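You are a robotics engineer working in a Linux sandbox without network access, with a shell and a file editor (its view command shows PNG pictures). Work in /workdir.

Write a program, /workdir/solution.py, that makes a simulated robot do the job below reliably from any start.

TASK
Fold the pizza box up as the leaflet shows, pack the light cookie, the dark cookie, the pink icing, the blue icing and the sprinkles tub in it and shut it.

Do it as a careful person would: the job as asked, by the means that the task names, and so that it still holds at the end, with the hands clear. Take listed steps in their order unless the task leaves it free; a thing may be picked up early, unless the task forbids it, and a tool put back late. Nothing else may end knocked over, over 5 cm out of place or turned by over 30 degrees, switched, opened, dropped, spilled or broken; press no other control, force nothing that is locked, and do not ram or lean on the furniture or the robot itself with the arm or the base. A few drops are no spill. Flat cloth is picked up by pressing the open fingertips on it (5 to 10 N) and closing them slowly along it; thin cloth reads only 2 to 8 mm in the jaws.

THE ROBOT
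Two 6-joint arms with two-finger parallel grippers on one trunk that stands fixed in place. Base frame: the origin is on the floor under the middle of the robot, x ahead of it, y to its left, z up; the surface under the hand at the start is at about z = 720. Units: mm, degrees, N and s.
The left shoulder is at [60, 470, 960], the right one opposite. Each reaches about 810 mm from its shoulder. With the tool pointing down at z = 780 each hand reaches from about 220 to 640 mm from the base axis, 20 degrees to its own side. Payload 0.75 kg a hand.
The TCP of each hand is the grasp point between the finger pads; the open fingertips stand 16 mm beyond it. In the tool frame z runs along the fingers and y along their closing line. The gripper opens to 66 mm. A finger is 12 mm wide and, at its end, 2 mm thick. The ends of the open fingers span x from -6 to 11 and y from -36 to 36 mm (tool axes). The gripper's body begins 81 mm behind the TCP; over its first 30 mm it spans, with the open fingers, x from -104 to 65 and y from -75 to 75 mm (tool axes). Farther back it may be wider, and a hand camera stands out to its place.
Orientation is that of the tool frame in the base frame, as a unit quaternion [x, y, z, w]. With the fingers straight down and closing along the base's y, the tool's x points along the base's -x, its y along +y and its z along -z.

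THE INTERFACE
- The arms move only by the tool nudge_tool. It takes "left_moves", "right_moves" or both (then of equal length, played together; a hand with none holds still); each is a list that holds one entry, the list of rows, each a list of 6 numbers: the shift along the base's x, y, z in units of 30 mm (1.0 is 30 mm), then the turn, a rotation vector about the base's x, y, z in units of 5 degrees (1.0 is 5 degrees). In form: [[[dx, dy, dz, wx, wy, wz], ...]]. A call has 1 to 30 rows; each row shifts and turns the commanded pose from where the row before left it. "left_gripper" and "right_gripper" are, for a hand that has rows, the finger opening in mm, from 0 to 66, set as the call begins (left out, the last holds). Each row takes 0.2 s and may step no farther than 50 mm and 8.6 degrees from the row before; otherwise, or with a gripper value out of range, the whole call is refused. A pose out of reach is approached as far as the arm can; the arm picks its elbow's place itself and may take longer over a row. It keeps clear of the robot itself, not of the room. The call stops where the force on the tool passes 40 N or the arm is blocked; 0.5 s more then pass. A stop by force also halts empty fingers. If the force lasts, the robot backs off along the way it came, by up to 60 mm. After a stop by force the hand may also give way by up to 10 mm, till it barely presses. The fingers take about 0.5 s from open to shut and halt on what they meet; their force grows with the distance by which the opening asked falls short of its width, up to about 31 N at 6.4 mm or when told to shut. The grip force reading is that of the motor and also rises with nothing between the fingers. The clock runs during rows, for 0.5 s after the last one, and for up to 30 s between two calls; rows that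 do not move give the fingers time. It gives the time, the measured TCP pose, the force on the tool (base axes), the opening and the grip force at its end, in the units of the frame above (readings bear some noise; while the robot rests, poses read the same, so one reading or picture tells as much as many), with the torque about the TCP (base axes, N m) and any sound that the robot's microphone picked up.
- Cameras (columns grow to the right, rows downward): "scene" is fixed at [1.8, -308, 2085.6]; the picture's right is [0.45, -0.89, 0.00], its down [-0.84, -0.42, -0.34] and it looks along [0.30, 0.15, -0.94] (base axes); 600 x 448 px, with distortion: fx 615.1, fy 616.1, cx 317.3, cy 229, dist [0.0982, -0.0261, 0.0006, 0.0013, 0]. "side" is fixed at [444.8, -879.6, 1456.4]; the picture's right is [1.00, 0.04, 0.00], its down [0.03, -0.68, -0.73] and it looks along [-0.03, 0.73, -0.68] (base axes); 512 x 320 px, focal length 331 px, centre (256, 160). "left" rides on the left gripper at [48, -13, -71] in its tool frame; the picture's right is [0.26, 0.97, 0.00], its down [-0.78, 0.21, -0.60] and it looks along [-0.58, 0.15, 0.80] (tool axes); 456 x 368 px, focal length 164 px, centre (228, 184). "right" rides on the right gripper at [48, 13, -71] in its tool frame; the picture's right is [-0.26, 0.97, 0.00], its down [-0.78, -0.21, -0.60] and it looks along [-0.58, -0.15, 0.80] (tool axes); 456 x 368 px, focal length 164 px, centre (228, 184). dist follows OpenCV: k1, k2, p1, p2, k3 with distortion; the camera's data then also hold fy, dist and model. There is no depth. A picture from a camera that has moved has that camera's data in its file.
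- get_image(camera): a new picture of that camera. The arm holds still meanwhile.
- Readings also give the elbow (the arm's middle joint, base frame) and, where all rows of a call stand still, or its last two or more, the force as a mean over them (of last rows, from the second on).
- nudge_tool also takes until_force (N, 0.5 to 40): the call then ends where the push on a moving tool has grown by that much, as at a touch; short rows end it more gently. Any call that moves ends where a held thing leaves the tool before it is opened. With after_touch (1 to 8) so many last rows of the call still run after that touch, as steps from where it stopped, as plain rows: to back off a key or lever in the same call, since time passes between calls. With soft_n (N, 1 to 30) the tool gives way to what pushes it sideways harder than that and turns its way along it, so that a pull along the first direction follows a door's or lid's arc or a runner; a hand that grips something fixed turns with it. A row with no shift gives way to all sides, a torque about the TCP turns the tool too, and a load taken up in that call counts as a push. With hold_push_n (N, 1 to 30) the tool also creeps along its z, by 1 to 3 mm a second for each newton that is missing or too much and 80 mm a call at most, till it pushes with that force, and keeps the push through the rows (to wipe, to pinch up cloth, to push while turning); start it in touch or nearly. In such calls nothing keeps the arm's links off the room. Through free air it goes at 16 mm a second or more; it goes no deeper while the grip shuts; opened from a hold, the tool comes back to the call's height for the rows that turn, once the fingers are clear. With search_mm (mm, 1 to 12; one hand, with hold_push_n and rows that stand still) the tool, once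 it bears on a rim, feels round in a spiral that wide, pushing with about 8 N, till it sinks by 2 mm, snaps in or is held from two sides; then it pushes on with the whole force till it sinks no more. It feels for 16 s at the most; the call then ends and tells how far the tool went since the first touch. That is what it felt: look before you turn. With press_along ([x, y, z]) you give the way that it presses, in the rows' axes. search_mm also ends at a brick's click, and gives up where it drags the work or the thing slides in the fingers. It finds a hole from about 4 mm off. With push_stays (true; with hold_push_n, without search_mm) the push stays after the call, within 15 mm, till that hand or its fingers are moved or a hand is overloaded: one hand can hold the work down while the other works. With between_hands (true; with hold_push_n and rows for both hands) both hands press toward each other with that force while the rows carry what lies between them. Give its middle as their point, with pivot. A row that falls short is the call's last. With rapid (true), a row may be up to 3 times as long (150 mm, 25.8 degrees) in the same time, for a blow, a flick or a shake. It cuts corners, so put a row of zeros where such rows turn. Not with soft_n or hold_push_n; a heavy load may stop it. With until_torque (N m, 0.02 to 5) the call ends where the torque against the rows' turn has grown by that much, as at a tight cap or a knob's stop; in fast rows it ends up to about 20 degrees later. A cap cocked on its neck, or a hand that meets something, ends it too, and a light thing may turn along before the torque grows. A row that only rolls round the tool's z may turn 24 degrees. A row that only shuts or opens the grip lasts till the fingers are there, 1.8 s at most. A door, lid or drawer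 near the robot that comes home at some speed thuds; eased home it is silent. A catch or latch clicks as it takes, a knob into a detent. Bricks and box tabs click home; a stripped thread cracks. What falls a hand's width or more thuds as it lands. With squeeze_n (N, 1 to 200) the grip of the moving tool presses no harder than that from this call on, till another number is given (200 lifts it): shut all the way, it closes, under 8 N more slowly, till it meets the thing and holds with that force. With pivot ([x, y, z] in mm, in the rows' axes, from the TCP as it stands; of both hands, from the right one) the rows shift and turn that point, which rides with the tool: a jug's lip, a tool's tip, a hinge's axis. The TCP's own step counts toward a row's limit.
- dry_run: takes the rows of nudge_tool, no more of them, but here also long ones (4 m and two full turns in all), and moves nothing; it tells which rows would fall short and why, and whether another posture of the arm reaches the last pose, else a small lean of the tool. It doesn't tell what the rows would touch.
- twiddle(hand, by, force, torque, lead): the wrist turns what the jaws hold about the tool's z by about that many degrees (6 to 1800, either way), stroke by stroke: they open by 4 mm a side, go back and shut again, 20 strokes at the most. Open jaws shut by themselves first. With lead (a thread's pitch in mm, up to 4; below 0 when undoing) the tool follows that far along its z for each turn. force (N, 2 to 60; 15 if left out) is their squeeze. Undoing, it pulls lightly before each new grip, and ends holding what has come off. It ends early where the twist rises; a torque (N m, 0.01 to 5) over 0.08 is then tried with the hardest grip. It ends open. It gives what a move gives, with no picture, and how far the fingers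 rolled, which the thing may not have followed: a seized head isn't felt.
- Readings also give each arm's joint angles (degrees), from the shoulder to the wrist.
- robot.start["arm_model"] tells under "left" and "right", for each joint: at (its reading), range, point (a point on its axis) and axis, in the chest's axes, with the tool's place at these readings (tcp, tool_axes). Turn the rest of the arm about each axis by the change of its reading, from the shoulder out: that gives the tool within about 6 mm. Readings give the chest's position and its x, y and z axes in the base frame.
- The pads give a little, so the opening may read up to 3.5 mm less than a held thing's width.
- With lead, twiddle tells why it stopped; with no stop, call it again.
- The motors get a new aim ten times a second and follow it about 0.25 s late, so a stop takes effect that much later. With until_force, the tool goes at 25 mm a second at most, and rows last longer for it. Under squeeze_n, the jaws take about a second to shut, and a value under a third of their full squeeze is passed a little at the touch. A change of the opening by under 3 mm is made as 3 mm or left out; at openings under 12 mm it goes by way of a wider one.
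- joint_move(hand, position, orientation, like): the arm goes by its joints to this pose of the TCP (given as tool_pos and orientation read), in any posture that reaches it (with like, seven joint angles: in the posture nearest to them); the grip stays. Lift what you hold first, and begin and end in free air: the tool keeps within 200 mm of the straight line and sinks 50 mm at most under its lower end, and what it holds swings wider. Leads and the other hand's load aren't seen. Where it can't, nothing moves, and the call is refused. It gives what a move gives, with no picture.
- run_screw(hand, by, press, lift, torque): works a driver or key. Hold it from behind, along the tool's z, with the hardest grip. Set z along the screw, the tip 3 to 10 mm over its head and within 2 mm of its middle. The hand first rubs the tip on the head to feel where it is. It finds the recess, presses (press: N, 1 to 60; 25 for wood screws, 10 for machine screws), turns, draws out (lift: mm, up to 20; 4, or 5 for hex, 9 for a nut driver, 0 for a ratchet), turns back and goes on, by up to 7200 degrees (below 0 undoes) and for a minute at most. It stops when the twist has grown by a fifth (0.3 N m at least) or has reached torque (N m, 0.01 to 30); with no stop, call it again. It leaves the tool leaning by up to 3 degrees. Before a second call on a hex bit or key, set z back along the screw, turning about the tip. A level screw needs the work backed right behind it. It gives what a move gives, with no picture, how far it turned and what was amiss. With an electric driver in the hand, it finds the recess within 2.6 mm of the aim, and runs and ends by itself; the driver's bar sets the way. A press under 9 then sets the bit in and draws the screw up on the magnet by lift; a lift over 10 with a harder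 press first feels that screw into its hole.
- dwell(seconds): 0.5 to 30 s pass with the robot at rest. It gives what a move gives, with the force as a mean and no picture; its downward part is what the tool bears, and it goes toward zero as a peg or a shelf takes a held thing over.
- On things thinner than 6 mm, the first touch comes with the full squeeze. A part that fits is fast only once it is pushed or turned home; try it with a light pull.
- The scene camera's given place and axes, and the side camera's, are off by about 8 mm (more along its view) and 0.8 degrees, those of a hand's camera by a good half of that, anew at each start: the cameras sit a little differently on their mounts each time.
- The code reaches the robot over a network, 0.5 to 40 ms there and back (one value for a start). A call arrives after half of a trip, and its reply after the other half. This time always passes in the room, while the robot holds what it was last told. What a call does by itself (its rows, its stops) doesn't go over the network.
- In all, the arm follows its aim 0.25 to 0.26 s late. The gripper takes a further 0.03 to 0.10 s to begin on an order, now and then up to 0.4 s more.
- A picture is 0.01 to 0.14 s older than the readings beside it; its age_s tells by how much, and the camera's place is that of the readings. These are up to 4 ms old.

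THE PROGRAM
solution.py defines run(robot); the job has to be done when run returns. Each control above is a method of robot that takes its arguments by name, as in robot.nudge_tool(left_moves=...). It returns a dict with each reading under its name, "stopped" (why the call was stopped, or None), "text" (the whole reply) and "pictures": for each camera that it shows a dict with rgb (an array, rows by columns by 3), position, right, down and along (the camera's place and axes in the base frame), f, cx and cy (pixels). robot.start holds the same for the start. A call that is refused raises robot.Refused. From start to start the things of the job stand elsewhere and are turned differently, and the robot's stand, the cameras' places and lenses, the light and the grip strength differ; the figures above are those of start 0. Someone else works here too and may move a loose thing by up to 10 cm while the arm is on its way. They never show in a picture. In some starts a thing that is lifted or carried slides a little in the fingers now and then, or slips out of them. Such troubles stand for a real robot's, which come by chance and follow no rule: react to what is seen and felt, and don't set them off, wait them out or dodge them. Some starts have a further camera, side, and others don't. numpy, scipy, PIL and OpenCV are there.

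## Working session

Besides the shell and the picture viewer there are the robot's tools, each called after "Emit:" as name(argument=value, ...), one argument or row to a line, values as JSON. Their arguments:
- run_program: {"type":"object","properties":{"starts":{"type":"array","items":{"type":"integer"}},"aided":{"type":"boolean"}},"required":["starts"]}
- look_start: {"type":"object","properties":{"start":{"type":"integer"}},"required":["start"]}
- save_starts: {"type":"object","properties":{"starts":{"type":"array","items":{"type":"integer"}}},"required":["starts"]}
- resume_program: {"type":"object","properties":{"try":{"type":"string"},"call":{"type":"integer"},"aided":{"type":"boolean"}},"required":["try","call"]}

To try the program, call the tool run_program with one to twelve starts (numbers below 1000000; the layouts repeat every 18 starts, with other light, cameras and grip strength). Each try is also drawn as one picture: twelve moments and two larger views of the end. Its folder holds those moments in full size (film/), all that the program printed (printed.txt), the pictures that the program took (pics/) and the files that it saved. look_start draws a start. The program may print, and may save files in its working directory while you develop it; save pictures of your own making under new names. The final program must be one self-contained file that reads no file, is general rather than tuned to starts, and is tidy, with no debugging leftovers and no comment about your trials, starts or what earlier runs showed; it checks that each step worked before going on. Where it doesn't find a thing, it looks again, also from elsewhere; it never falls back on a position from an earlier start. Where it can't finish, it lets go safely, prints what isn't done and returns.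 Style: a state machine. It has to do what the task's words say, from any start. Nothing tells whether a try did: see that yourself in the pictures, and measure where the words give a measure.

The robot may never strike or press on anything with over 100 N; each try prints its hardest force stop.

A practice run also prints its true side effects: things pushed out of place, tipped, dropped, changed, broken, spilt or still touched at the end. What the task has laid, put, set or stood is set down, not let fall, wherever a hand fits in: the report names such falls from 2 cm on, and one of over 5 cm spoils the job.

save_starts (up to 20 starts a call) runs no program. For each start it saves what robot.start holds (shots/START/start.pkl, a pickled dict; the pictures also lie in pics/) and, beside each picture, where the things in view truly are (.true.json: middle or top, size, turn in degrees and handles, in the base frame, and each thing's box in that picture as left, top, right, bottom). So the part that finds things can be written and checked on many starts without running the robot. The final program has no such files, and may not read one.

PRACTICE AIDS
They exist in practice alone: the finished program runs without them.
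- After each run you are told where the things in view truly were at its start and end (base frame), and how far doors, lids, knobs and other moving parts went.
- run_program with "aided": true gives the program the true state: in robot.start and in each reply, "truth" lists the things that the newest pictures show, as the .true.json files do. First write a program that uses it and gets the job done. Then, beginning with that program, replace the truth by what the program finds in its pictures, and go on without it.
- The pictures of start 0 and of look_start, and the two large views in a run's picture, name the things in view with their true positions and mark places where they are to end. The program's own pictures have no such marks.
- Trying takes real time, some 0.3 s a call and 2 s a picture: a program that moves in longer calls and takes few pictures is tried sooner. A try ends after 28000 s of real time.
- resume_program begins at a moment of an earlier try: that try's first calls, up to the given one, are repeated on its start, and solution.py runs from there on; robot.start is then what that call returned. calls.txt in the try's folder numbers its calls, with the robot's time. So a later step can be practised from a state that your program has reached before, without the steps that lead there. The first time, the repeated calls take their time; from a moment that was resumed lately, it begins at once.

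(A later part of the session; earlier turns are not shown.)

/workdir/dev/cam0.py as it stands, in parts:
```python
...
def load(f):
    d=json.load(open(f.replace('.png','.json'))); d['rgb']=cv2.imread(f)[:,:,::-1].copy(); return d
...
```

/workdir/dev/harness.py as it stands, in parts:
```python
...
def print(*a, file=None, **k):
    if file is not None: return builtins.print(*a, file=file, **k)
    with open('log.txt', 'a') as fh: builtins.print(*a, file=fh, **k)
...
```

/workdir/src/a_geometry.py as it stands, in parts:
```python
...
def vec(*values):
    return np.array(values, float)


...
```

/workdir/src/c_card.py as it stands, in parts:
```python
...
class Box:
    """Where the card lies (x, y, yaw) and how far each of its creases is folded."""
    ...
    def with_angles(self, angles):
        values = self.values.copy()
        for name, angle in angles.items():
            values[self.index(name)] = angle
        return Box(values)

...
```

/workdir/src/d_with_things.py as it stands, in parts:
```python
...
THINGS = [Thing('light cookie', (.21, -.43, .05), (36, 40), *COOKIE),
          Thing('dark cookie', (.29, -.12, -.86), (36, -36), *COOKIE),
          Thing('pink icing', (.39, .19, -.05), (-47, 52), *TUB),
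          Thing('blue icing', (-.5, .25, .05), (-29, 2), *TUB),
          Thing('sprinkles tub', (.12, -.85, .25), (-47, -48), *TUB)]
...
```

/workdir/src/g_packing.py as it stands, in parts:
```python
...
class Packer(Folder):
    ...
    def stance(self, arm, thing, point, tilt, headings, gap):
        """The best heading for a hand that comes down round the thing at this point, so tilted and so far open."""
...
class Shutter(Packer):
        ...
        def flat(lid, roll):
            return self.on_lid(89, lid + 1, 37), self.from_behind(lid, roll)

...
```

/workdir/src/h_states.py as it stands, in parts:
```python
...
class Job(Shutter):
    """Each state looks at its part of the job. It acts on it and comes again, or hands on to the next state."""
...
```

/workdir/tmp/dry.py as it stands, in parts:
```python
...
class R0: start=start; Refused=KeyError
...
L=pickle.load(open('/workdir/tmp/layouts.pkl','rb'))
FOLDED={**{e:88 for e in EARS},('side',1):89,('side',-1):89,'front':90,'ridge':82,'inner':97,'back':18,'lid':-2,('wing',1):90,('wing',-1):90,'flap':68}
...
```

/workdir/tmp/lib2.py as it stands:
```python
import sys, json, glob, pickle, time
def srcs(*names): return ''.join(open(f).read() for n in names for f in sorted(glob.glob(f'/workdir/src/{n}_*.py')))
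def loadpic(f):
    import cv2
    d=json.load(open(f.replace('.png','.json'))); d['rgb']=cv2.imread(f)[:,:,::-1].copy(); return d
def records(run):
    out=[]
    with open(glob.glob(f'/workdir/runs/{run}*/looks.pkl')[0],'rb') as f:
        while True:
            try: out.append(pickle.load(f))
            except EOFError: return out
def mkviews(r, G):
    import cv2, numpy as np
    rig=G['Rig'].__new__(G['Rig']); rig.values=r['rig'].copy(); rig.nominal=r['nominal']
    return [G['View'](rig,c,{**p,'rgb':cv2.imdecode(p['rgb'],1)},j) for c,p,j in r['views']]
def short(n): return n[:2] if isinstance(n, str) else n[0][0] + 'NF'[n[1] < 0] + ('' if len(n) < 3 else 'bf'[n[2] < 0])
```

View /workdir/tmp/ends.png

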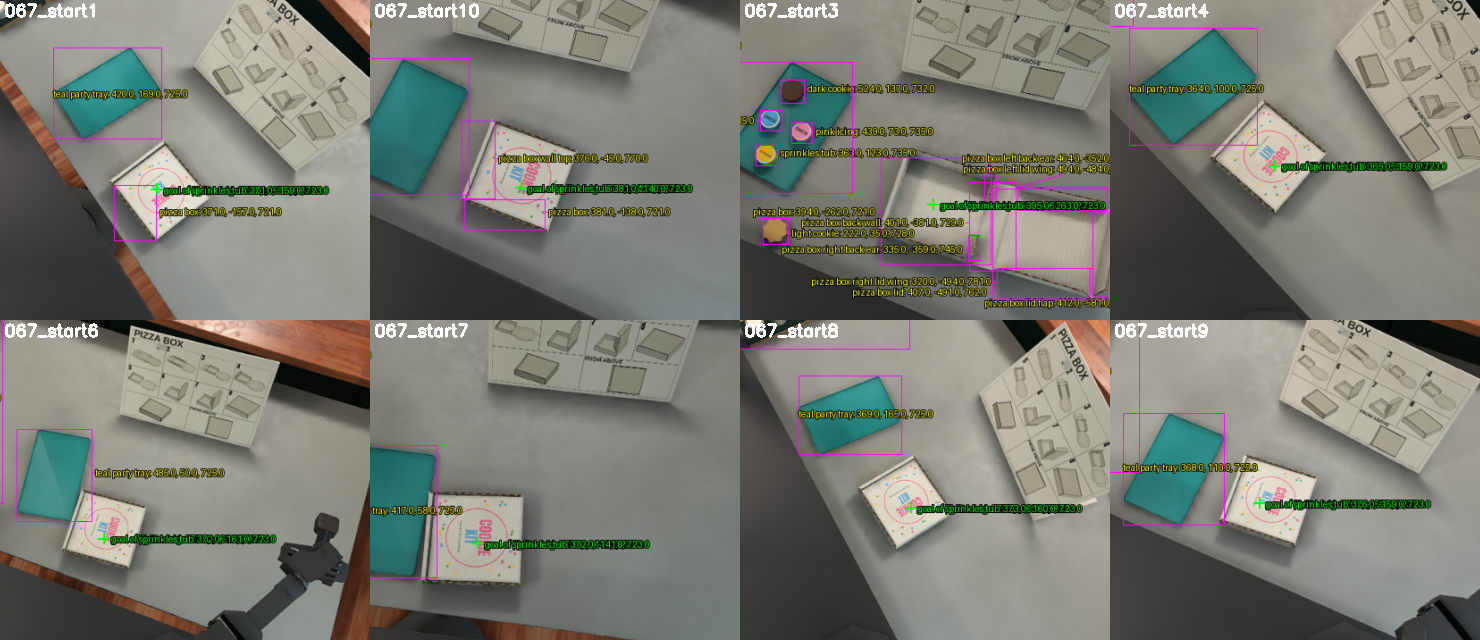

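```bash
cd /workdir && cat src/d_with_things.py
```

```text
# ---------------------------------------------------------------------------------------- seeing the things
# A colour is the logarithms of red to green, of blue to green and of brightness, against the table's grey.

Thing = namedtuple('Thing', 'name colour slot radius height squeeze')
COOKIE, TUB = (27, 16, 4), (21, 23, 6)
THINGS = [Thing('light cookie', (.21, -.43, .05), (36, 40), *COOKIE),
          Thing('dark cookie', (.29, -.12, -.86), (36, -36), *COOKIE),
          Thing('pink icing', (.39, .19, -.05), (-47, 52), *TUB),
          Thing('blue icing', (-.5, .25, .05), (-29, 2), *TUB),
          Thing('sprinkles tub', (.12, -.85, .25), (-47, -48), *TUB)]
TEAL = (-.8, .02, -.3)
PALETTE = [thing.colour for thing in THINGS] + [TEAL, (-.45, .02, -.2), (0, 0, .2), (.03, -.04, -.5), (0, 0, -1.3)]
TRAY_FLOOR, BOX_FLOOR = 4, 3
WORKTOP = vec(460, -90), vec(225, 470)      # middle and half size of the region where things are sought


def coloured(view, colour):
    """Where in the picture this is the nearest colour of the palette."""
    red, green, blue = np.moveaxis(np.log(view.rgb + 12.), 2, 0)
    seen = np.dstack([red - green, blue - green, green])
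    grey = (np.hypot(red - green, blue - green) < .25) & (green > np.median(green))
    seen -= np.median(seen[grey], 0) if grey.any() else 0
    misses = [(((seen - entry) * (1, 1.3, .25)) ** 2).sum(2) for entry in PALETTE]
    return ((np.argmin(misses, 0) == PALETTE.index(colour)) & (np.min(misses, 0) < .4)).astype(np.float32)


def map_of(view, colour, middle, half, height):
    """A map, at a millimetre a cell, of where a colour lies at this height; and the cells' places."""
    xs, ys = (np.arange(m - h, m + h + 1) for m, h in zip(middle, half))
    places = np.dstack(np.meshgrid(xs, ys, [TABLE + height], indexing='ij'))
    return view.read(coloured(view, colour), view.project(places)), places


def find_thing(view, thing, middle, half, floor=TRAY_FLOOR):
    """Where a thing stands, as the place that most looks like a disc of its colour; None if there is none."""
    shown, places = map_of(view, thing.colour, middle, half, floor + .8 * thing.height)
    distance = np.hypot(*np.mgrid[-40:41, -40:41]) - (thing.radius - 2)
    disc, ring = np.clip(.5 - distance / 6, 0, 1), (distance > 5) & (distance < 12)
    score = cv2.filter2D(shown, -1, disc / disc.sum() - ring / ring.sum(), borderType=cv2.BORDER_CONSTANT)
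    return places.reshape(-1, 3)[score.argmax()] * (1, 1, 0) + (TABLE + floor) * Z if score.max() > .4 else None


def find_tray(view):
    """The tray's corners."""
    shown, places = map_of(view, TEAL, *WORKTOP, 8)
    patches = cv2.findContours(cv2.morphologyEx((shown > .5).astype(np.uint8), cv2.MORPH_OPEN, np.ones((7, 7))),
                               cv2.RETR_EXTERNAL, cv2.CHAIN_APPROX_SIMPLE)[0]
    patches = [patch for patch in patches if cv2.contourArea(patch) > 1000]
    if not patches:
        raise Trouble('the tray is not to be seen')
    return (cv2.boxPoints(cv2.minAreaRect(np.concatenate(patches)))[:, ::-1] + places[0, 0, :2]).astype(np.float32)
```

```bash
cd /workdir && cat tmp/dry.py | head -120; sed -n 1,60p dev/harness.py
```

```text
"""Kinematic dry run: no physics, the card does what is expected."""
from lib2 import *
exec(''.join(open(f).read() for f in sorted(glob.glob('/workdir/src/*.py'))))
np.set_printoptions(suppress=True,precision=0,linewidth=200)
start=pickle.load(open('/workdir/shots/13/start.pkl','rb'))
class R0: start=start; Refused=KeyError
ST=dict(m=99,low=99,calls=0,x=0); W={}
def track_(s):
    ST['m']=min(ST['m'],s.margin(s.aim)); ST['low']=min(ST['low'],(hull(s.aim)[2:,2]-HULL[2:,3]).min()-TABLE); ST['x']=max(ST['x'],(hull(s.aim)[:,0]+HULL[:,3]).max())
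Arm.joints=property(lambda s:s.__dict__.get('q',np.delete(start[s.hand+'_joint angles'],2)*JOINT_SIGN[s.hand]))
Arm.gap=property(lambda s:s.__dict__.get('g',66))
def send(s,rows,gap=None,squeeze=200):
    ST['calls']+=1; s.clicks+=1
    if gap is not None: s.g={4:52.,6:40.}.get(squeeze) or (gap+8 if squeeze==12 and gap else s.g if gap==0 and 20<s.gap<43 and s.gap!=30 and s.gap!=34 and s.gap!=40 else {0:2.}.get(gap,gap))
def jump(s,pose): s.q=s.solve(pose); s.command=links(s.hand,s.feed())[0]; ST['calls']+=1; track_(s)
_rows=Arm.rows
def rows(s): track_(s); return _rows(s)
Arm.send=send; Arm.jump=jump; Arm.hold=lambda s,t:None; Arm.rows=rows
Bench.view=lambda s,c:None; agreement=lambda *a:1.; support=lambda b,v:-abs(b.values-W['job'].box.values).sum()
Job.things_show=lambda s:False
find_thing=lambda v,t,m,h,floor=4:vec(*W[t.name][:2],TABLE+floor); find_tray=lambda v:W['tray']
_tr=Job.transfer
def tr(s,arm,thing,goal,a,b):
    _tr(s,arm,thing,goal,a,b); W[thing.name]=goal; ST['note']=f"{arm.hand[0].upper()}{'' if s.in_box(goal,0) else goal[:2]} t{np.degrees(np.arccos(-a[2,2])):.0f}"
Job.transfer=tr
def track(b,*a):
    return b.with_angles({'back':17}) if b['back']==20 else b
L=pickle.load(open('/workdir/tmp/layouts.pkl','rb'))
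FOLDED={**{e:88 for e in EARS},('side',1):89,('side',-1):89,'front':90,'ridge':82,'inner':97,'back':18,'lid':-2,('wing',1):90,('wing',-1):90,'flap':68}
def dry(st,place=None,state='sides',angles={},loud=True,fault=0):
    T=L[st]; W.update({t.name:np.array(T[t.name]['centre']) for t in THINGS}); b=T['pizza box']
    c=np.mean([W[t.name][:2] for t in THINGS],0); yaw=T['pink icing']['yaw']; u=turn(yaw*Z)[:2,:2]; c=c+u@vec(0,8.7)
    W['tray']=np.array([c+u@vec(85*i,135*j) for i,j in((1,1),(1,-1),(-1,-1),(-1,1))],np.float32)
    J=W['job']=Job(R0); J.rig.values[:24]=fault; J.tray=W['tray']; J.box=Box.flat(*(place or (*b['centre'][:2],b['yaw']%360))).with_angles(angles); J.state=state
    for a in (J.left,J.right): a.jump(PARKED[a.hand])
    for n in 'move_blank move_box lift_side stand_side fold_ear tip_over raise_front roll_front lock_front level_ridge fold_wing fold_flap pack shut_lid press_lid'.split():
        def g(*a,_f=getattr(J,n),_n=n):
            ST.update(m=99,low=99,x=0,note='')
            try: out=_f(*a)
            except Trouble as e: ST.setdefault('bad',Counter())[_n,type(e).__name__[0],str(a[0])[:16] if a else '']+=1; raise
            if loud: print(f"{_n[:6]}{ST['note'] or [int(x) for x in (a[0][:2] if 'move' in _n else a)]} m{ST['m']:.0f}"+f" z{ST['low']:.0f} x{ST['x']:.0f}"*(loud>1),end='; ')
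            return out
        setattr(J,n,g)
    ST['calls']=0; t0=time.time(); print(st,round(W['tray'][:,1].min()),end=' '); J.run(); print('->',J.state,ST['calls'],dict(ST.pop('bad',{})))
if __name__=='__main__':
    if len(sys.argv)==1: dry(15,loud=2)
    elif sys.argv[1]=='pack':
        for st in L: dry(st,(402,-215,187),'packing',FOLDED)
    elif sys.argv[1]=='mc':
        rng=np.random.default_rng(int(sys.argv[2]))
        for st in list(L)*2: dry(st,loud=False,fault=rng.normal(size=24)*Rig.DOUBT[:24]*.9)
    else:
        for st in L: dry(st,loud=False)


# ======================================================================== DEV HARNESS
import pickle, glob, time, os, sys
np.set_printoptions(suppress=True, precision=1, linewidth=220)
TNAME = {'front': 'front wall', 'ridge': 'wall top', 'inner': 'inner wall', 'back': 'back wall', 'lid': 'lid', 'flap': 'lid flap'}
for _s, _w in ((NEAR, 'right'), (FAR, 'left')):
    TNAME['side', _s] = _w + ' side'; TNAME['wing', _s] = _w + ' lid wing'
    TNAME['ear', _s, FRONT] = _w + ' front ear'; TNAME['ear', _s, BACK] = _w + ' back ear'
def short(n): return n[:2] if isinstance(n, str) else n[0][0] + 'NF'[n[1] < 0] + ('' if len(n) < 3 else 'bf'[n[2] < 0])
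import builtins
def print(*a, file=None, **k):
    if file is not None: return builtins.print(*a, file=file, **k)
    with open('log.txt', 'a') as fh: builtins.print(*a, file=fh, **k)
class Dev:
    truth, fresh, views, gauge, clock, calls, items = {}, {}, [], None, 0., 0, {}
def true_values():
    T = Dev.fresh
    if 'pizza box' not in T: return None
    m = {'right side': (91.5, 0), 'left side': (-91.5, 0), 'front wall': (0, -96.5), 'back wall': (0, 96.5)}
    pa = [(0, 0)] + [v for k, v in m.items() if 'pizza box ' + k in T]
    pb = [T['pizza box']['centre'][:2]] + [T['pizza box ' + k]['pivot'][:2] for k in m if 'pizza box ' + k in T]
    pa, pb = np.array(pa, float), np.array(pb); H = (pa - pa.mean(0)).T @ (pb - pb.mean(0))
    yaw = np.degrees(np.arctan2(H[0, 1] - H[1, 0], H[0, 0] + H[1, 1])) % 360 if len(pa) > 2 else T['pizza box']['yaw'] % 360
    c = pb.mean(0) - turn(yaw * Z)[:2, :2] @ pa.mean(0)
    return np.r_[c, yaw, [Dev.truth.get('pizza box ' + TNAME[n], {}).get('now', 0.) for n in BLANK.names[1:]]]
def gauged(v):
    if Dev.gauge is None or v is None: return v
    mine, true = Dev.gauge; v = v.copy(); d = mine[2] - true[2]
    v[:2] = mine[:2] + turn(d * Z)[:2, :2] @ (v[:2] - true[:2]); v[2] += d
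    return v
def pack_pic(p): return {**p, 'rgb': cv2.imencode('.png', np.ascontiguousarray(p['rgb']))[1]}
def record(job, kind, expected, names, views):
    t = gauged(true_values())
    with open('looks.pkl', 'ab') as f:
        pickle.dump(dict(kind=kind, state=job.state, clock=Dev.clock, calls=Dev.calls, expected=expected, names=names, truth=t, raw=true_values(),
                         seen=list(Dev.fresh), things=dict(Dev.fresh), got=job.box.values.copy(), rig=job.rig.values.copy(), nominal=job.rig.nominal, views=views), f)
    return t
Dev.verbose = None
def peek(what, hand):
    if what is True: return ''
    cam, *names = what; Dev.fresh = {}; Dev.job.robot.get_image(camera=cam or hand); t = gauged(true_values())
    return ' '.join(f'{short(n)}={Dev.truth["pizza box " + TNAME[n]]["now"]:.0f}' + '?' * ('pizza box ' + TNAME[n] not in Dev.fresh) for n in names) + ('' if t is None else f' d{(t[:3] - Dev.job.box.values[:3]).round().astype(int)} t{Dev.fresh["pizza box"].get("tilt")}')
def say(*a): print(f'{Dev.clock:.0f}s#{Dev.calls}', *a)
def patch(cls, name):
    def deco(g):
        f = getattr(cls, name); setattr(cls, name, lambda s, *a, **k: g(f, s, *a, **k))
    return deco
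@patch(Bench, 'view')
def _(f, s, camera):
    v = f(s, camera); Dev.views.append((camera, pack_pic(Dev.picture), v.joints)); return v
@patch(Bench, 'look')
def _(f, s, *a, **k):
    expected, names, Dev.views, Dev.fresh = s.box.values.copy(), list(s.unsure), [], {}
    out = f(s, *a, **k); t = record(s, 'look', expected, names, Dev.views)
    if t is None:
        print('   saw', (s.box.values[:3] - expected[:3]), *[f'{short(n)}={s.box[n]:.0f}' for n in names]); return out
    e = s.box.values - t
    bad = [n for n in BLANK.names[1:] if n in names or abs(e[Box.index(n)]) > 4]
    print('   moved', (t[:3] - expected[:3]).round().astype(int), 'err', e[:3], *[f'{short(n)}={t[Box.index(n)]:.0f}({e[Box.index(n)]:+.0f})' for n in bad])
```

```bash
cd /workdir && cat src/f_folding.py
```

```text
# ---------------------------------------------------------------------------------------- folding
# A crease keeps about two thirds of an angle at which it has been held, so each is bent well past its aim.

SET_TIME = 8
HALF_UP = 43        # from this angle on, a side wall can be taken by its faces
FLIPS = (1, -1)
LOCKED = {'front': 90, 'ridge': 84, 'inner': 96, ('ear', NEAR, FRONT): 90, ('ear', FAR, FRONT): 90}
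SPRUNG = [{'front': 52, 'ridge': 45, 'inner': 65, ('ear', NEAR, FRONT): 88, ('ear', FAR, FRONT): 88},
          {'front': 52, 'ridge': 57, 'inner': 25}]


def styles(*tilts):
    return [(tilt, flip) for tilt in tilts for flip in FLIPS]


def kept(angle):
    """Where a crease comes to rest after it was held at this angle."""
    return .645 * (angle - 12)


class Folder(Bench):
    """The right hand's work on the card. Each action starts from what was last seen."""

    def __init__(self, robot):
        super().__init__(robot)
        self.firm, self.tabs, self.level = set(), 0, False

    def moved(self, pose, place, share=1):
        """Where a pose that is fixed to the card goes as the card is carried to a place (x, y, yaw)."""
        shift = share * (place - self.box.values[:3])
        R = turn(shift[2] * Z)
        return self.box.middle + shift * (1, 1, 0) + R @ (pose[0] - self.box.middle), R @ pose[1]

    def carry(self, place):
        shift = place - self.box.values[:3]
        count = int(max(np.hypot(*shift[:2]) / 15, abs(shift[2]) / 3)) + 2
        self.right.follow([self.moved(self.right.aim, place, (k + 1) / count) for k in range(count)])
        self.box = self.box.placed(*place)

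    def move_blank(self, place):
        """Slides the flat blank under the open fingertips, by the end that is farther from where it belongs."""
        def plan(y, heading, lean):
            pose = self.box.at(0, y, 2), turn(heading * Z) @ turn(lean * Y) @ DOWN
            return [shifted(pose, 50 * Z), pose, self.moved(pose, place, .5), shifted(self.moved(pose, place), 50 * Z)]

        arm, goal = self.right, self.box.placed(*place)
        ends = sorted((y for y in (-80, 0, 120, 240) if self.box.at(0, y, 0)[0] > 290),
                      key=lambda y: -np.linalg.norm(goal.at(0, y, 0) - self.box.at(0, y, 0)))
        _, (above, on, *_) = arm.easiest(plan, [(y, heading, lean) for y in ends[:1] or [-120]
                                                for lean in (0, -20) for heading in (0, 45, -45)])
        self.approach(arm, above, 66)
        arm.line(on, step=15)
        arm.bear([on], -15 * Z)
        self.carry(place)
        arm.shift(50 * Z, push=0 * Z)

    def move_box(self, place):
        """Slides the box by a side wall."""
        def plan(along, lean, side, *style):
            crease = self.box.crease(('side', side), along)
            pose = crease.hand(crease.at(1, 20), lean, *style)
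            return [drawn_back(pose, 60), pose, drawn_back(self.moved(pose, place), 60), self.moved(pose, place)]

        arm = self.right
        walls = [side for side in (FAR, NEAR) if self.box['side', side] > 70]
        grips = [(along, lean, side, *style) for along, lean in ((0, 0), (-55, 0), (0, 14), (-55, 14))
                 for style in styles(0, 15, -15) for side in walls]
        _, (above, grip, out, _) = arm.easiest(plan, grips, lambda poses: min(map(self.body_room, poses[:2])) > 0, enough=8)
        self.approach(arm, above, 30)
        arm.line(grip)
        self.take_card()
        self.carry(place)
        arm.grip(30)
        arm.line(out)

    def move_card(self, place):
        with suppress(Unreachable):
            return self.move_box(place)
        if self.box['front'] > 80:
            raise Unreachable('the right hand finds no wall to slide the box by')
        self.move_blank(place)

    def take_card(self):
        """Shuts the right hand on the faces of the card."""
        self.right.grip(0, rows=3)
        if not 1 < self.right.gap < 7:
            raise Trouble('the fingers missed the card')

    def pinch_ear(self, crease, style, angle):
        """Grips an ear across its width: the push is eased until one fingertip slides over the card and catches its edge."""
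        arm, cos = self.right, cos_sin(angle)[0]
        widest = 43 * cos + angle / 10

        def pose(up, lean):
            return crease.hand(crease.at(23.5 * cos, up), lean, *style)

        arm.line(pose(7, -2), push=0 * Z)
        arm.settle()
        arm.line(pose(0, -2), push=-6 * Z)
        arm.grip(42 * cos - 8, rows=2, squeeze=12)
        for push in np.arange(4.5, -4, -1.5):
            if arm.gap > widest:
                arm.follow([arm.aim] * 3, push=-push * Z)
        if not (39.5 * cos if angle < 30 else 1) < arm.gap < widest + 3:
            raise Trouble('the fingers missed the ear')
        arm.line(pose(-1.5, 0), push=-7 * Z)
        arm.grip(0, rows=3, squeeze=200 if angle < 30 else 12)

    def lift_side(self, side):
        """Levers a side wall half-way up by its front ear, stroke by stroke."""
        arm, crease, angle = self.right, self.box.crease(('side', side), -118), max(self.box['side', side], 0)

        def plan(*style):
            stroke = [crease.hand(crease.at(23, -1, lean), lean, *style) for lean in range(1, 47, 3)]
            return [crease.hand(crease.at(22, 55), -2, *style), drawn_back(stroke[-1], 25)] + stroke

        style, (above, off, *stroke) = arm.easiest(plan, styles(10, -10))
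        self.approach(arm, above, 60)
        self.expect({('side', side): 48, ('ear', side, FRONT): 0}, {('side', side): 75}, {('side', side): 22})
        while angle < HALF_UP:
            self.pinch_ear(crease, style, angle)
            arm.follow(stroke, push=-2 * Z)
            arm.hold(SET_TIME)
            angle = kept(46 + np.degrees(np.arccos(min(arm.gap / 41.6, 1))) * (angle > 5))
            arm.grip(47)
            arm.line(off, push=0 * Z)
            arm.line(above, gap=60)

    def stand_side(self, side):
        """Takes a side wall by its middle and bends it inward: low down at first; once it stands, by its top and hard."""
        arm, crease, angle = self.right, self.box.crease(('side', side)), self.box['side', side]
        stands = angle > 65
        radius, top, push, gap = (34, 56, 9, 30) if stands else (21, 42, 3, 60)
        tip = crease.at(radius, 0, angle) if stands else crease.at(max(12, WALL * cos_sin(angle)[0] - 22), 14)
        aside = ((tip - crease.at(0, radius, -12)) @ crease.out) * crease.out

        def plan(*style):
            around = crease.hand(tip, -12, *style)
            return [shifted(around, 55 * Z), around] + [crease.hand(crease.at(0, radius, lean) + aside, lean, *style)
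                                                        for lean in np.linspace(-12, top, 14)]

        _, (above, around, *bend) = arm.easiest(plan, styles(0, 12, -12, 22, -22))
        self.approach(arm, above, gap)
        self.expect(*({('side', side): rest, ('ear', side, FRONT): ears, ('ear', side, BACK): ears}
                      for rest, ears in (((87, -10), (83, 0)) if stands else ((75, 0), (angle, 0)))))
        arm.line(around)
        arm.grip(30)
        arm.line(shifted(bend[0], 5 * Z * (not stands)), gap=0)
        self.take_card()
        arm.follow(bend[1:], push=-push * Z)
        arm.hold(SET_TIME + 2)
        if stands:
            self.firm.add(side)
        arm.follow(bend[:1:-1], push=0 * Z)
        arm.grip(30, rows=3)
        arm.shift(60 * Z)

    def fold_ear(self, side, end):
        """Turns an ear in; once it is over the flat card, the hand presses down so that the box stays put."""
        arm, name = self.right, ('ear', side, end)
        crease = Crease(self.box.at(side * HALF_WIDTH, end * 93.3, 26), end * self.box.axes[:, 1], -side * self.box.axes[:, 0])
        start, top = self.box[name], 153

        def plan(flip, first=start, last=top):
            return [(crease.at(44, 0, angle),
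                     tool_axes(flip * crease.ray(angle + 90), -Z + np.interp(angle, (0, 15, 60, 90), (0, .03, .03, 0)) * crease.ray(angle)))
                    for angle in np.linspace(first, last, int(abs(last - first) / 6) + 2)]

        (flip,), bend = arm.easiest(plan, [(1,), (-1,)])
        self.approach(arm, shifted(bend[0], 55 * Z), 30)
        arm.line(bend[0])
        self.take_card()
        self.expect({('side', side): self.box['side', side], name: kept(top)})
        free = sum(np.linspace(start, top, len(bend)) < 14)
        arm.follow([shifted(pose, 2 * Z) for pose in bend[:free]])
        sunk = arm.bear(bend[free:], -12 * Z)
        arm.hold(SET_TIME)
        arm.follow([shifted(pose, sunk) for pose in plan(flip, top, kept(top) + 6)])
        arm.grip(30)
        arm.shift(60 * Z, push=0 * Z)

    def tip_over(self, end):
        """Starts the front or back crease by tipping the box over it, held by an ear."""
        arm, name = self.right, 'back' if end == BACK else 'front'

        def plan(side, *style):
            crease = self.box.crease(name, side * 60)
            return [crease.hand(crease.at(-3.2, 19, lean), lean, *style) for lean in np.linspace(0, -50, 14)]

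        arm_styles = [(side, *style) for side in (NEAR, FAR) for style in styles(0, 12, -12)]
        _, poses = arm.easiest(plan, arm_styles)
        self.approach(arm, shifted(poses[0], 60 * Z), 30)
        arm.line(poses[0])
        self.take_card()
        self.expect({name: 20 if end == BACK else 25})
        arm.press(-9 * Z)
        arm.follow(poses)
        arm.hold(SET_TIME)
        arm.follow(poses[::-1])
        arm.grip(20)
        arm.shift(70 * Z, push=0 * Z)

    def raise_front(self):
        """Slides the fingers along the half-raised front flap and stands it up."""
        arm, crease = self.right, self.box.crease('front')

        def plan(*style):
            grip = crease.hand(crease.at(29, 19), -55, *style)
            outside = shifted(grip, 75 * (crease.ray(self.box['front'] + 2) - (grip[1][:, 2] @ crease.axis) * crease.axis))
            bend = [crease.hand(crease.at(0, 33, lean), lean, *style) for lean in np.linspace(-55, 0, 14)]
            return [drawn_back(bend[4], 80), outside, grip] + bend

        _, (away, outside, grip, *bend) = arm.easiest(plan, styles(0, 12, -12, 22, -22, 30, -30))
        self.approach(arm, outside, 40)
        arm.line(grip)
        self.take_card()
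        self.expect({'front': 51})
        arm.follow(bend, push=-3 * Z)
        arm.hold(SET_TIME)
        arm.follow(bend[:3:-1], push=0 * Z)
        arm.grip(20)
        arm.line(away)

    def inner_wall(self, front, ridge, inner, out, off=0):
        """A point of the inner front wall with the creases at these angles, and off its outer face."""
        crease = self.box.with_angles({'front': front, 'ridge': ridge}).crease('inner')
        return crease.at(out, -off, inner)

    def roll_front(self):
        """Bends the front flap's upper half over into the box."""
        arm, crease, start = self.right, self.box.crease('front'), self.box['front']

        def bent(fold, lean, gap, tilt, flip):
            tip, R = crease.hand(self.inner_wall(90, fold / 2, fold / 2, 32, 1.5) - 15 * crease.out, lean, tilt, flip)
            return tip - flip * R[:, 1] * gap / 2, R

        def plan(*style):
            poses = [crease.hand(self.inner_wall(start + (90 - start) * k, 32.5 * k, 32.5 * k, 32) - 15 * k * crease.out,
                                 start - 90 + (155 - start) * k, *style) for k in np.linspace(0, 1, 28)]
            return [drawn_back(poses[0], 45)] + poses

        style, (outside, *bend) = arm.easiest(plan, styles(0, 12, -12, 22, -22, 30, -30))
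        self.approach(arm, outside, 34)
        arm.line(bend[0])
        self.take_card()
        self.expect({'front': 52, 'ridge': 58, 'inner': 18})
        arm.follow(bend[1:7], push=-9 * Z)
        arm.follow(bend[7:])
        for fold, lean, gap in ((75, 60, 10), (88, 55, 17), (100, 48, 24), (112, 40, 30), (125, 30, 30), (138, 22, 30),
                                (150, 15, 30)):
            arm.line(bent(fold, lean, gap, *style), swing=3, push=-6 * Z, gap=gap)
        arm.hold(SET_TIME)
        arm.follow([bent(fold, 15, 30, *style) for fold in np.linspace(150, 90, 7)], push=0 * Z)
        arm.shift(50 * Z)

    def astride(self, angles, out, lean, gap, tilt, flip):
        """The pose with one fingertip on the inner front wall and the other outside the box."""
        tip, R = self.box.crease('front').hand(self.inner_wall(*angles, out, HALF_THICKNESS), lean, tilt, flip)
        return tip + flip * R[:, 1] * gap / 2, R

    def lock_front(self):
        """Stands the front wall up by its rolled top and squeezes the inner wall down against it."""
        arm, crease = self.right, self.box.crease('front')
        start = vec(self.box['front'], self.box['ridge'], self.box['inner'])

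        def plan(*style):
            return [self.astride(start + (vec(90, 95, 15) - start) * k, 41 - 3 * k, 15 * k - 20, 64, *style)
                    for k in np.linspace(0, 1, 16)]

        style, poses = arm.easiest(plan, styles(0, 12, -12))
        self.approach(arm, shifted(poses[0], 45 * Z + 8 * crease.out), 64)
        self.expect(*SPRUNG)
        arm.line(poses[0])
        arm.follow(poses[1:6], push=-5 * Z)
        arm.follow(poses[6:])
        arm.clicks, held_up = 0, 0.
        for inner in (20, 29, 38, 46, 54, 62, 70, 78, 78, 78, 78):
            gap = (crease.origin - self.inner_wall(90, 92, inner, 38, HALF_THICKNESS)) @ crease.out + HALF_THICKNESS
            pose = self.astride((90, 92, inner), 38, 0, gap, *style)
            with suppress(Slipped):
                arm.line(shifted(pose, held_up * Z), push=-4 * Z, gap=gap)
            held_up = max(0, arm.pose[0][2] - pose[0][2] - 5)
            if inner == 78 and not held_up:
                break
        self.rock_tabs()

    def seat_tabs(self):
        """Takes the front wall again when it stands with only one tab home."""
        arm, crease = self.right, self.box.crease('front')
        _, (above, around) = arm.easiest(lambda *style: [crease.hand(crease.at(-3.3, z), 0, *style) for z in (75, 13)],
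                                         styles(0, 12, -12))
        self.approach(arm, above, 44)
        self.expect(LOCKED, *SPRUNG)
        arm.line(around)
        arm.clicks = 0
        self.rock_tabs()

    def work_down(self, tip, R):
        """Squeezes and rocks an inner wall that an ear holds up until it gives, then slides down along it."""
        arm, crease = self.right, self.box.crease('front')
        for lean in (0, 6, 12, 16, 8, 16, 8, 16, 8, 16):
            with suppress(Slipped):
                arm.line((tip, turn(lean * crease.axis) @ R), swing=3, push=-10 * Z, gap=0)
            if arm.gap < 11:
                break
        if 5 < arm.gap < 11:
            arm.line((tip, R), push=0 * Z)
            arm.grip(14)
            arm.line((crease.at(-3.3, 11), R), step=6)

    def rock_tabs(self):
        """Shuts the fingers on the doubled front wall and rocks it until both tabs have clicked."""
        arm, crease = self.right, self.box.crease('front')

        def middle():
            return arm.pose[0] + ((crease.origin - arm.pose[0]) @ crease.out - 3.3) * crease.out

        R = arm.pose[1]
        if arm.pose[0][2] > TABLE + 28:
            self.work_down(middle(), R)
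        tip = middle()
        for rise in (1, 3, 5, 8):
            with suppress(Slipped):
                arm.line((tip + rise * Z, R), push=0 * Z, gap=0)
            arm.grip(0)
            if arm.gap < 11:
                break
        tip = arm.pose[0]
        for lean in (3, 6, 9, 12, 15, 6, -4, 6, 12, 18):
            if self.tabs + arm.clicks < 2 and arm.gap > 5:
                arm.line((tip, turn(lean * crease.axis) @ R), swing=3, push=-5 * Z)
        self.tabs += arm.clicks
        if self.tabs:
            self.expect(LOCKED, *SPRUNG * (self.tabs < 2))
        arm.grip(40)
        arm.line((tip + 55 * Z, R), push=0 * Z)

    def level_ridge(self):
        """Presses the front wall's ridge down level."""
        arm, crease = self.right, self.box.crease('front')
        _, (above, on) = arm.easiest(lambda *style: [crease.hand(crease.at(-3, z), 0, *style) for z in (85, 50)], styles(0))
        self.approach(arm, above, 0)
        arm.line(on, step=12)
        arm.press(-16 * Z)
        arm.line(above, push=0 * Z)
        self.box, self.level = self.box.with_angles(LOCKED), True
        self.expect({})

    def fold_wing(self, side):
        """Lifts the lid by the front end of a wing and twists that wing over, while the left hand holds the box."""
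        arm, name, slope = self.right, ('wing', side), self.box.slope
        start, top, level, steep = self.box[name], 160, max(slope, 27), 55

        def pose(slope, angle, slant, flip, back=0):
            box = self.box.sloped(slope)
            crease, along = box.crease(name, 292), box.crease('flap').out
            cos, sin = cos_sin(slant)
            return (crease.at(32, 0, angle) + back * along,
                    tool_axes(flip * crease.ray(angle + 90), -cos * along - sin * crease.ray(angle)))

        def plan(*style):
            lifted = pose(level, start, *style)
            return ([pose(level, kept(top), *style, 60), (pose(slope, start, *style, 55)[0], lifted[1]),
                     (pose(slope, start, *style)[0], lifted[1]), lifted]
                    + [pose(angle, start, *style) for angle in np.linspace(level, steep, 7)]
                    + [pose(steep, angle, *style) for angle in np.linspace(start, top, 25)])

        style, (away, outside, around, lifted, *bend) = arm.easiest(plan, styles(30, 34, 38))
        self.pin()
        self.approach(arm, outside, 34)
        arm.line(around)
        arm.line(lifted if start < 45 else around, gap=8)
        self.take_card()
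        self.expect({'back': 17, 'lid': -2, 'flap': -10, name: 90}, {'back': 27})
        arm.follow(bend[:7], push=-4 * self.box.sloped(steep).crease('flap').out)
        arm.follow(bend[7:])
        arm.hold(SET_TIME + 2)
        arm.follow([pose(steep + (level - steep) * k, top + (kept(top) - top) * k, *style) for k in np.linspace(0, 1, 12)], push=0 * Z)
        arm.grip(30)
        arm.line(away)
        self.unpin()

    def fold_flap(self):
        """Bends the lid's flap only so far that it stays springy, for its spring holds the lid shut."""
        arm, top = self.right, 118
        first = vec(self.box['back'], self.box['lid'], max(self.box['flap'], 0) + 4)
        bent, last = vec(min(self.box.slope, 20) - 4, 0, top), vec(*first[:2], kept(top))

        def pose(angles, flip):
            crease = self.box.with_angles(dict(zip(('back', 'lid'), angles))).crease('flap')
            return crease.hand(crease.at(24, 0, angles[2]), angles[2] - 90, 0, flip)

        def plan(flip):
            bend = [pose(angles, flip) for angles in np.linspace(first, bent, 20)]
            return [drawn_back(pose(last, flip), 60), drawn_back(bend[0], 50)] + bend

        (flip,), (away, outside, *bend) = arm.easiest(plan, [(1,), (-1,)])
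        self.pin()
        self.approach(arm, outside, 50)
        arm.line(bend[0])
        self.take_card()
        self.expect({'back': first[0], 'lid': first[1], 'flap': 68})
        arm.follow(bend[1:])
        arm.hold(SET_TIME + 2)
        arm.follow([pose(angles, flip) for angles in np.linspace(bent, last, 14)])
        arm.grip(36)
        arm.line(away)
        self.unpin()
```

```bash
cd /workdir/tmp && cat > reach_map.py <<'EOF'
from dry import *
T=L[3]; 
J=W['job']=Job(R0); J.rig.values[:24]=0; J.box=Box.flat(390,-260,183).with_angles(FOLDED)
J.tray=np.array([[900,900],[901,900],[901,901],[900,901]],np.float32)
J.places={t:vec(900,900+60*k,720) for k,t in enumerate(THINGS)}
th=THINGS[0]
xs=np.arange(190,661,30)
print('     ',' '.join(f'{x:5d}' for x in xs))
for y in range(330,-160,-30):
    row=[]
    for x in xs:
        s=''
        for arm in (J.left,J.right):
            c='.'
            for i,tilt in enumerate((0,-14,14,-26,26,-35)):
                try: J.stance(arm,th,vec(x,y,720),tilt,np.arange(0,360,15),66); c=str(abs(tilt)//10); break
                except Unreachable: pass
            s+=c
        row.append(f'{s:>5}')
    print(f'{y:5d}',' '.join(row))
EOF
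python3 reach_map.py; python3 - <<'EOF'
import json,glob
T=json.load(open(glob.glob('/workdir/shots/3/pics/*scene*.true.json')[0]))
print(type(T)); 
for t in (T if isinstance(T,list) else T.get('things',T)): 
    if 'pizza' not in str(t): print(t)
EOF
```

```text
        190   220   250   280   310   340   370   400   430   460   490   520   550   580   610   640
  330    ..    2.    0.    0.    0.    0.    0.    0.    0.    0.    0.    0.    0.    0.    0.    1.
  300    ..    2.    0.    0.    0.    0.    0.    0.    0.    0.    0.    0.    0.    0.    0.    1.
  270    ..    2.    0.    0.    0.    0.    0.    0.    0.    0.    0.    0.    0.    0.    0.    1.
  240    ..    2.    0.    0.    0.    0.    0.    0.    0.    0.    0.    0.    0.    0.    1.    1.
  210    ..    2.    0.    0.    0.    0.    0.    0.    0.    0.    0.    0.    0.    0.    1.    1.
  180    ..    2.    0.    0.    0.    0.    0.    0.    0.    0.    0.    0.    0.    1.    1.    2.
  150    ..    2.    0.    02    02    03    0.    0.    0.    0.    0.    0.    0.    1.    1.    2.
  120    ..    2.    01    01    02    02    02    03    0.    0.    0.    0.    1.    1.    2.    3.
   90    ..    22    01    01    01    01    02    02    02    03    0.    1.    1.    2.    2.    ..
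   60    ..    22    00    00    00    01    01    01    02    02    13    1.    1.    2.    3.    ..
   30    ..    22    00    00    00    00    00    01    01    12    12    13    2.    3.    ..    ..
    0    ..    22    00    00    00    00    00    00    11    11    11    22    33    ..    ..    ..
  -30    ..    22    00    00    00    00    00    10    10    21    21    31    .2    .3    ..    ..
  -60    ..    22    00    00    00    10    10    10    20    20    31    .1    .1    .2    .3    ..
  -90    ..    22    10    10    10    10    20    20    20    30    .0    .1    .1    .2    .2    ..
 -120    ..    .2    10    10    20    20    20    30    .0    .0    .0    .0    .1    .1    .2    .3
 -150    ..    .2    .0    20    20    30    .0    .0    .0    .0    .0    .0    .0    .1    .1    .2
<class 'dict'>
{'name': 'light cookie', 'centre': [524.0, 62.0, 732.0], 'size': [54.0, 54.0, 16.0], 'yaw': 82.0, 'tilt': 0, 'foot_top_z': [724.0, 740.0], 'box': [234, 147, 260, 173]}
{'name': 'dark cookie', 'centre': [523.0, 139.0, 732.0], 'size': [54.0, 54.0, 16.0], 'yaw': 102.0, 'tilt': 0, 'foot_top_z': [724.0, 740.0], 'box': [199, 134, 226, 160]}
{'name': 'pink icing', 'centre': [438.0, 74.0, 735.0], 'size': [42.0, 42.0, 23.0], 'yaw': 82.0, 'tilt': 0, 'foot_top_z': [724.0, 747.0], 'box': [212, 182, 234, 205]}
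{'name': 'blue icing', 'centre': [439.0, 151.0, 735.0], 'size': [42.0, 42.0, 23.0], 'yaw': 82.0, 'tilt': 0, 'foot_top_z': [724.0, 747.0], 'box': [176, 168, 199, 192]}
{'name': 'sprinkles tub', 'centre': [361.0, 123.0, 735.0], 'size': [42.0, 42.0, 23.0], 'yaw': 82.0, 'tilt': 0, 'foot_top_z': [724.0, 747.0], 'box': [171, 207, 195, 231]}
{'name': 'teal party tray', 'centre': [448.0, 111.0, 725.0], 'size': [170.0, 270.0, 10.0], 'yaw': 82.0, 'tilt': 0, 'foot_top_z': [720.0, 730.0], 'box': [136, 114, 279, 262]}
```

```bash
cd /workdir && grep -h -B3 -A3 "has been m" runs/06[4-7]*/log.txt | grep -v '^[0-9]*s#[0-9]* [lr] \[' | cut -c1-200 | head -80
```

```text
lid: the right hand was stopped
   moved [-12  55  -1] err [ 2.5 -4.4  0.2] ba=36(+51) li=30(+44) fl=56(+27)
1217s#847 move_box [ 370. -150.  183.]
lid: the card has been moved
lid: the right hand finds no way to reach the work
   moved [-10  -2  -3] err [ 1.1  0.9 -0.4] ba=33(+60) li=31(+56) fl=64(+28)
1246s#866 move_box [ 370. -150.  183.]
lid: the card has been moved
   moved [-10  -2  -4] err [ 1.4  2.2 -0.3] ba=41(+49) li=40(+49) fl=64(-2)
1270s#884 move_box [ 370. -150.  183.]
lid: the card has been moved
lid: the right hand finds no way to reach the work
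lid: the card is not to be seen as expected
Not done: lid
--
   took tilt 14 gap 65.9 off [30.9 32.2] z 59.9
packing: the dark cookie has been moved
   moved [1 0 0] err [-0.9  1.  -0.3] ba=18(+2) li=-2(-2) fl=69(-2)
   things li[39 33]e[-2  0] dae[ 1 -1] pie[2 3] ble[2 1] spe[3 3]
1147s#708 transfer right dark cookie [ 352.7 -226.3  723. ]
--
   took tilt 26 gap 65.9 off [33.   0.2] z 58.8
packing: the dark cookie has been moved
   moved [ 0 -1  0] err [0.4 1.2 0. ] ri=80(+4) ba=20(+1) li=-1(-2) fl=69(+0)
   things li[37 38]e[-1  2] dae[-2  1] pie[-1  2] ble[0 2] spe[0 3]
1329s#839 transfer right dark cookie [ 354.9 -223.1  723. ]
--
   moved [-5  3  1] err [1.1 0.5 0.1] ba=18(+1) li=-2(-1) fl=1(-4) wN=90(-0)
982s#590 fold_flap
flap: the card has been moved
   moved [-5  4 -3] err [0.8 0.4 0.2] ba=17(+1) li=-2(-1) fl=1(-6) wN=90(-1)
1014s#612 fold_flap
   moved [-2  3  0] err [0.9 0.3 0.3] ba=18(+1) li=-2(-2) fl=68(+0)
--
   took tilt 0 gap 65.9 off [ -8.9 -70.4] z 55.4
packing: the light cookie has been moved
   moved [-1  0  0] err [1.2 0.7 0.2] ba=18(+2) li=-2(-2) fl=68(-0)
packing: the light cookie is not to be seen
   moved [-1 -1  0] err [1.3 0.6 0.1] ba=18(+1) li=-2(-2) fl=68(-0)
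```

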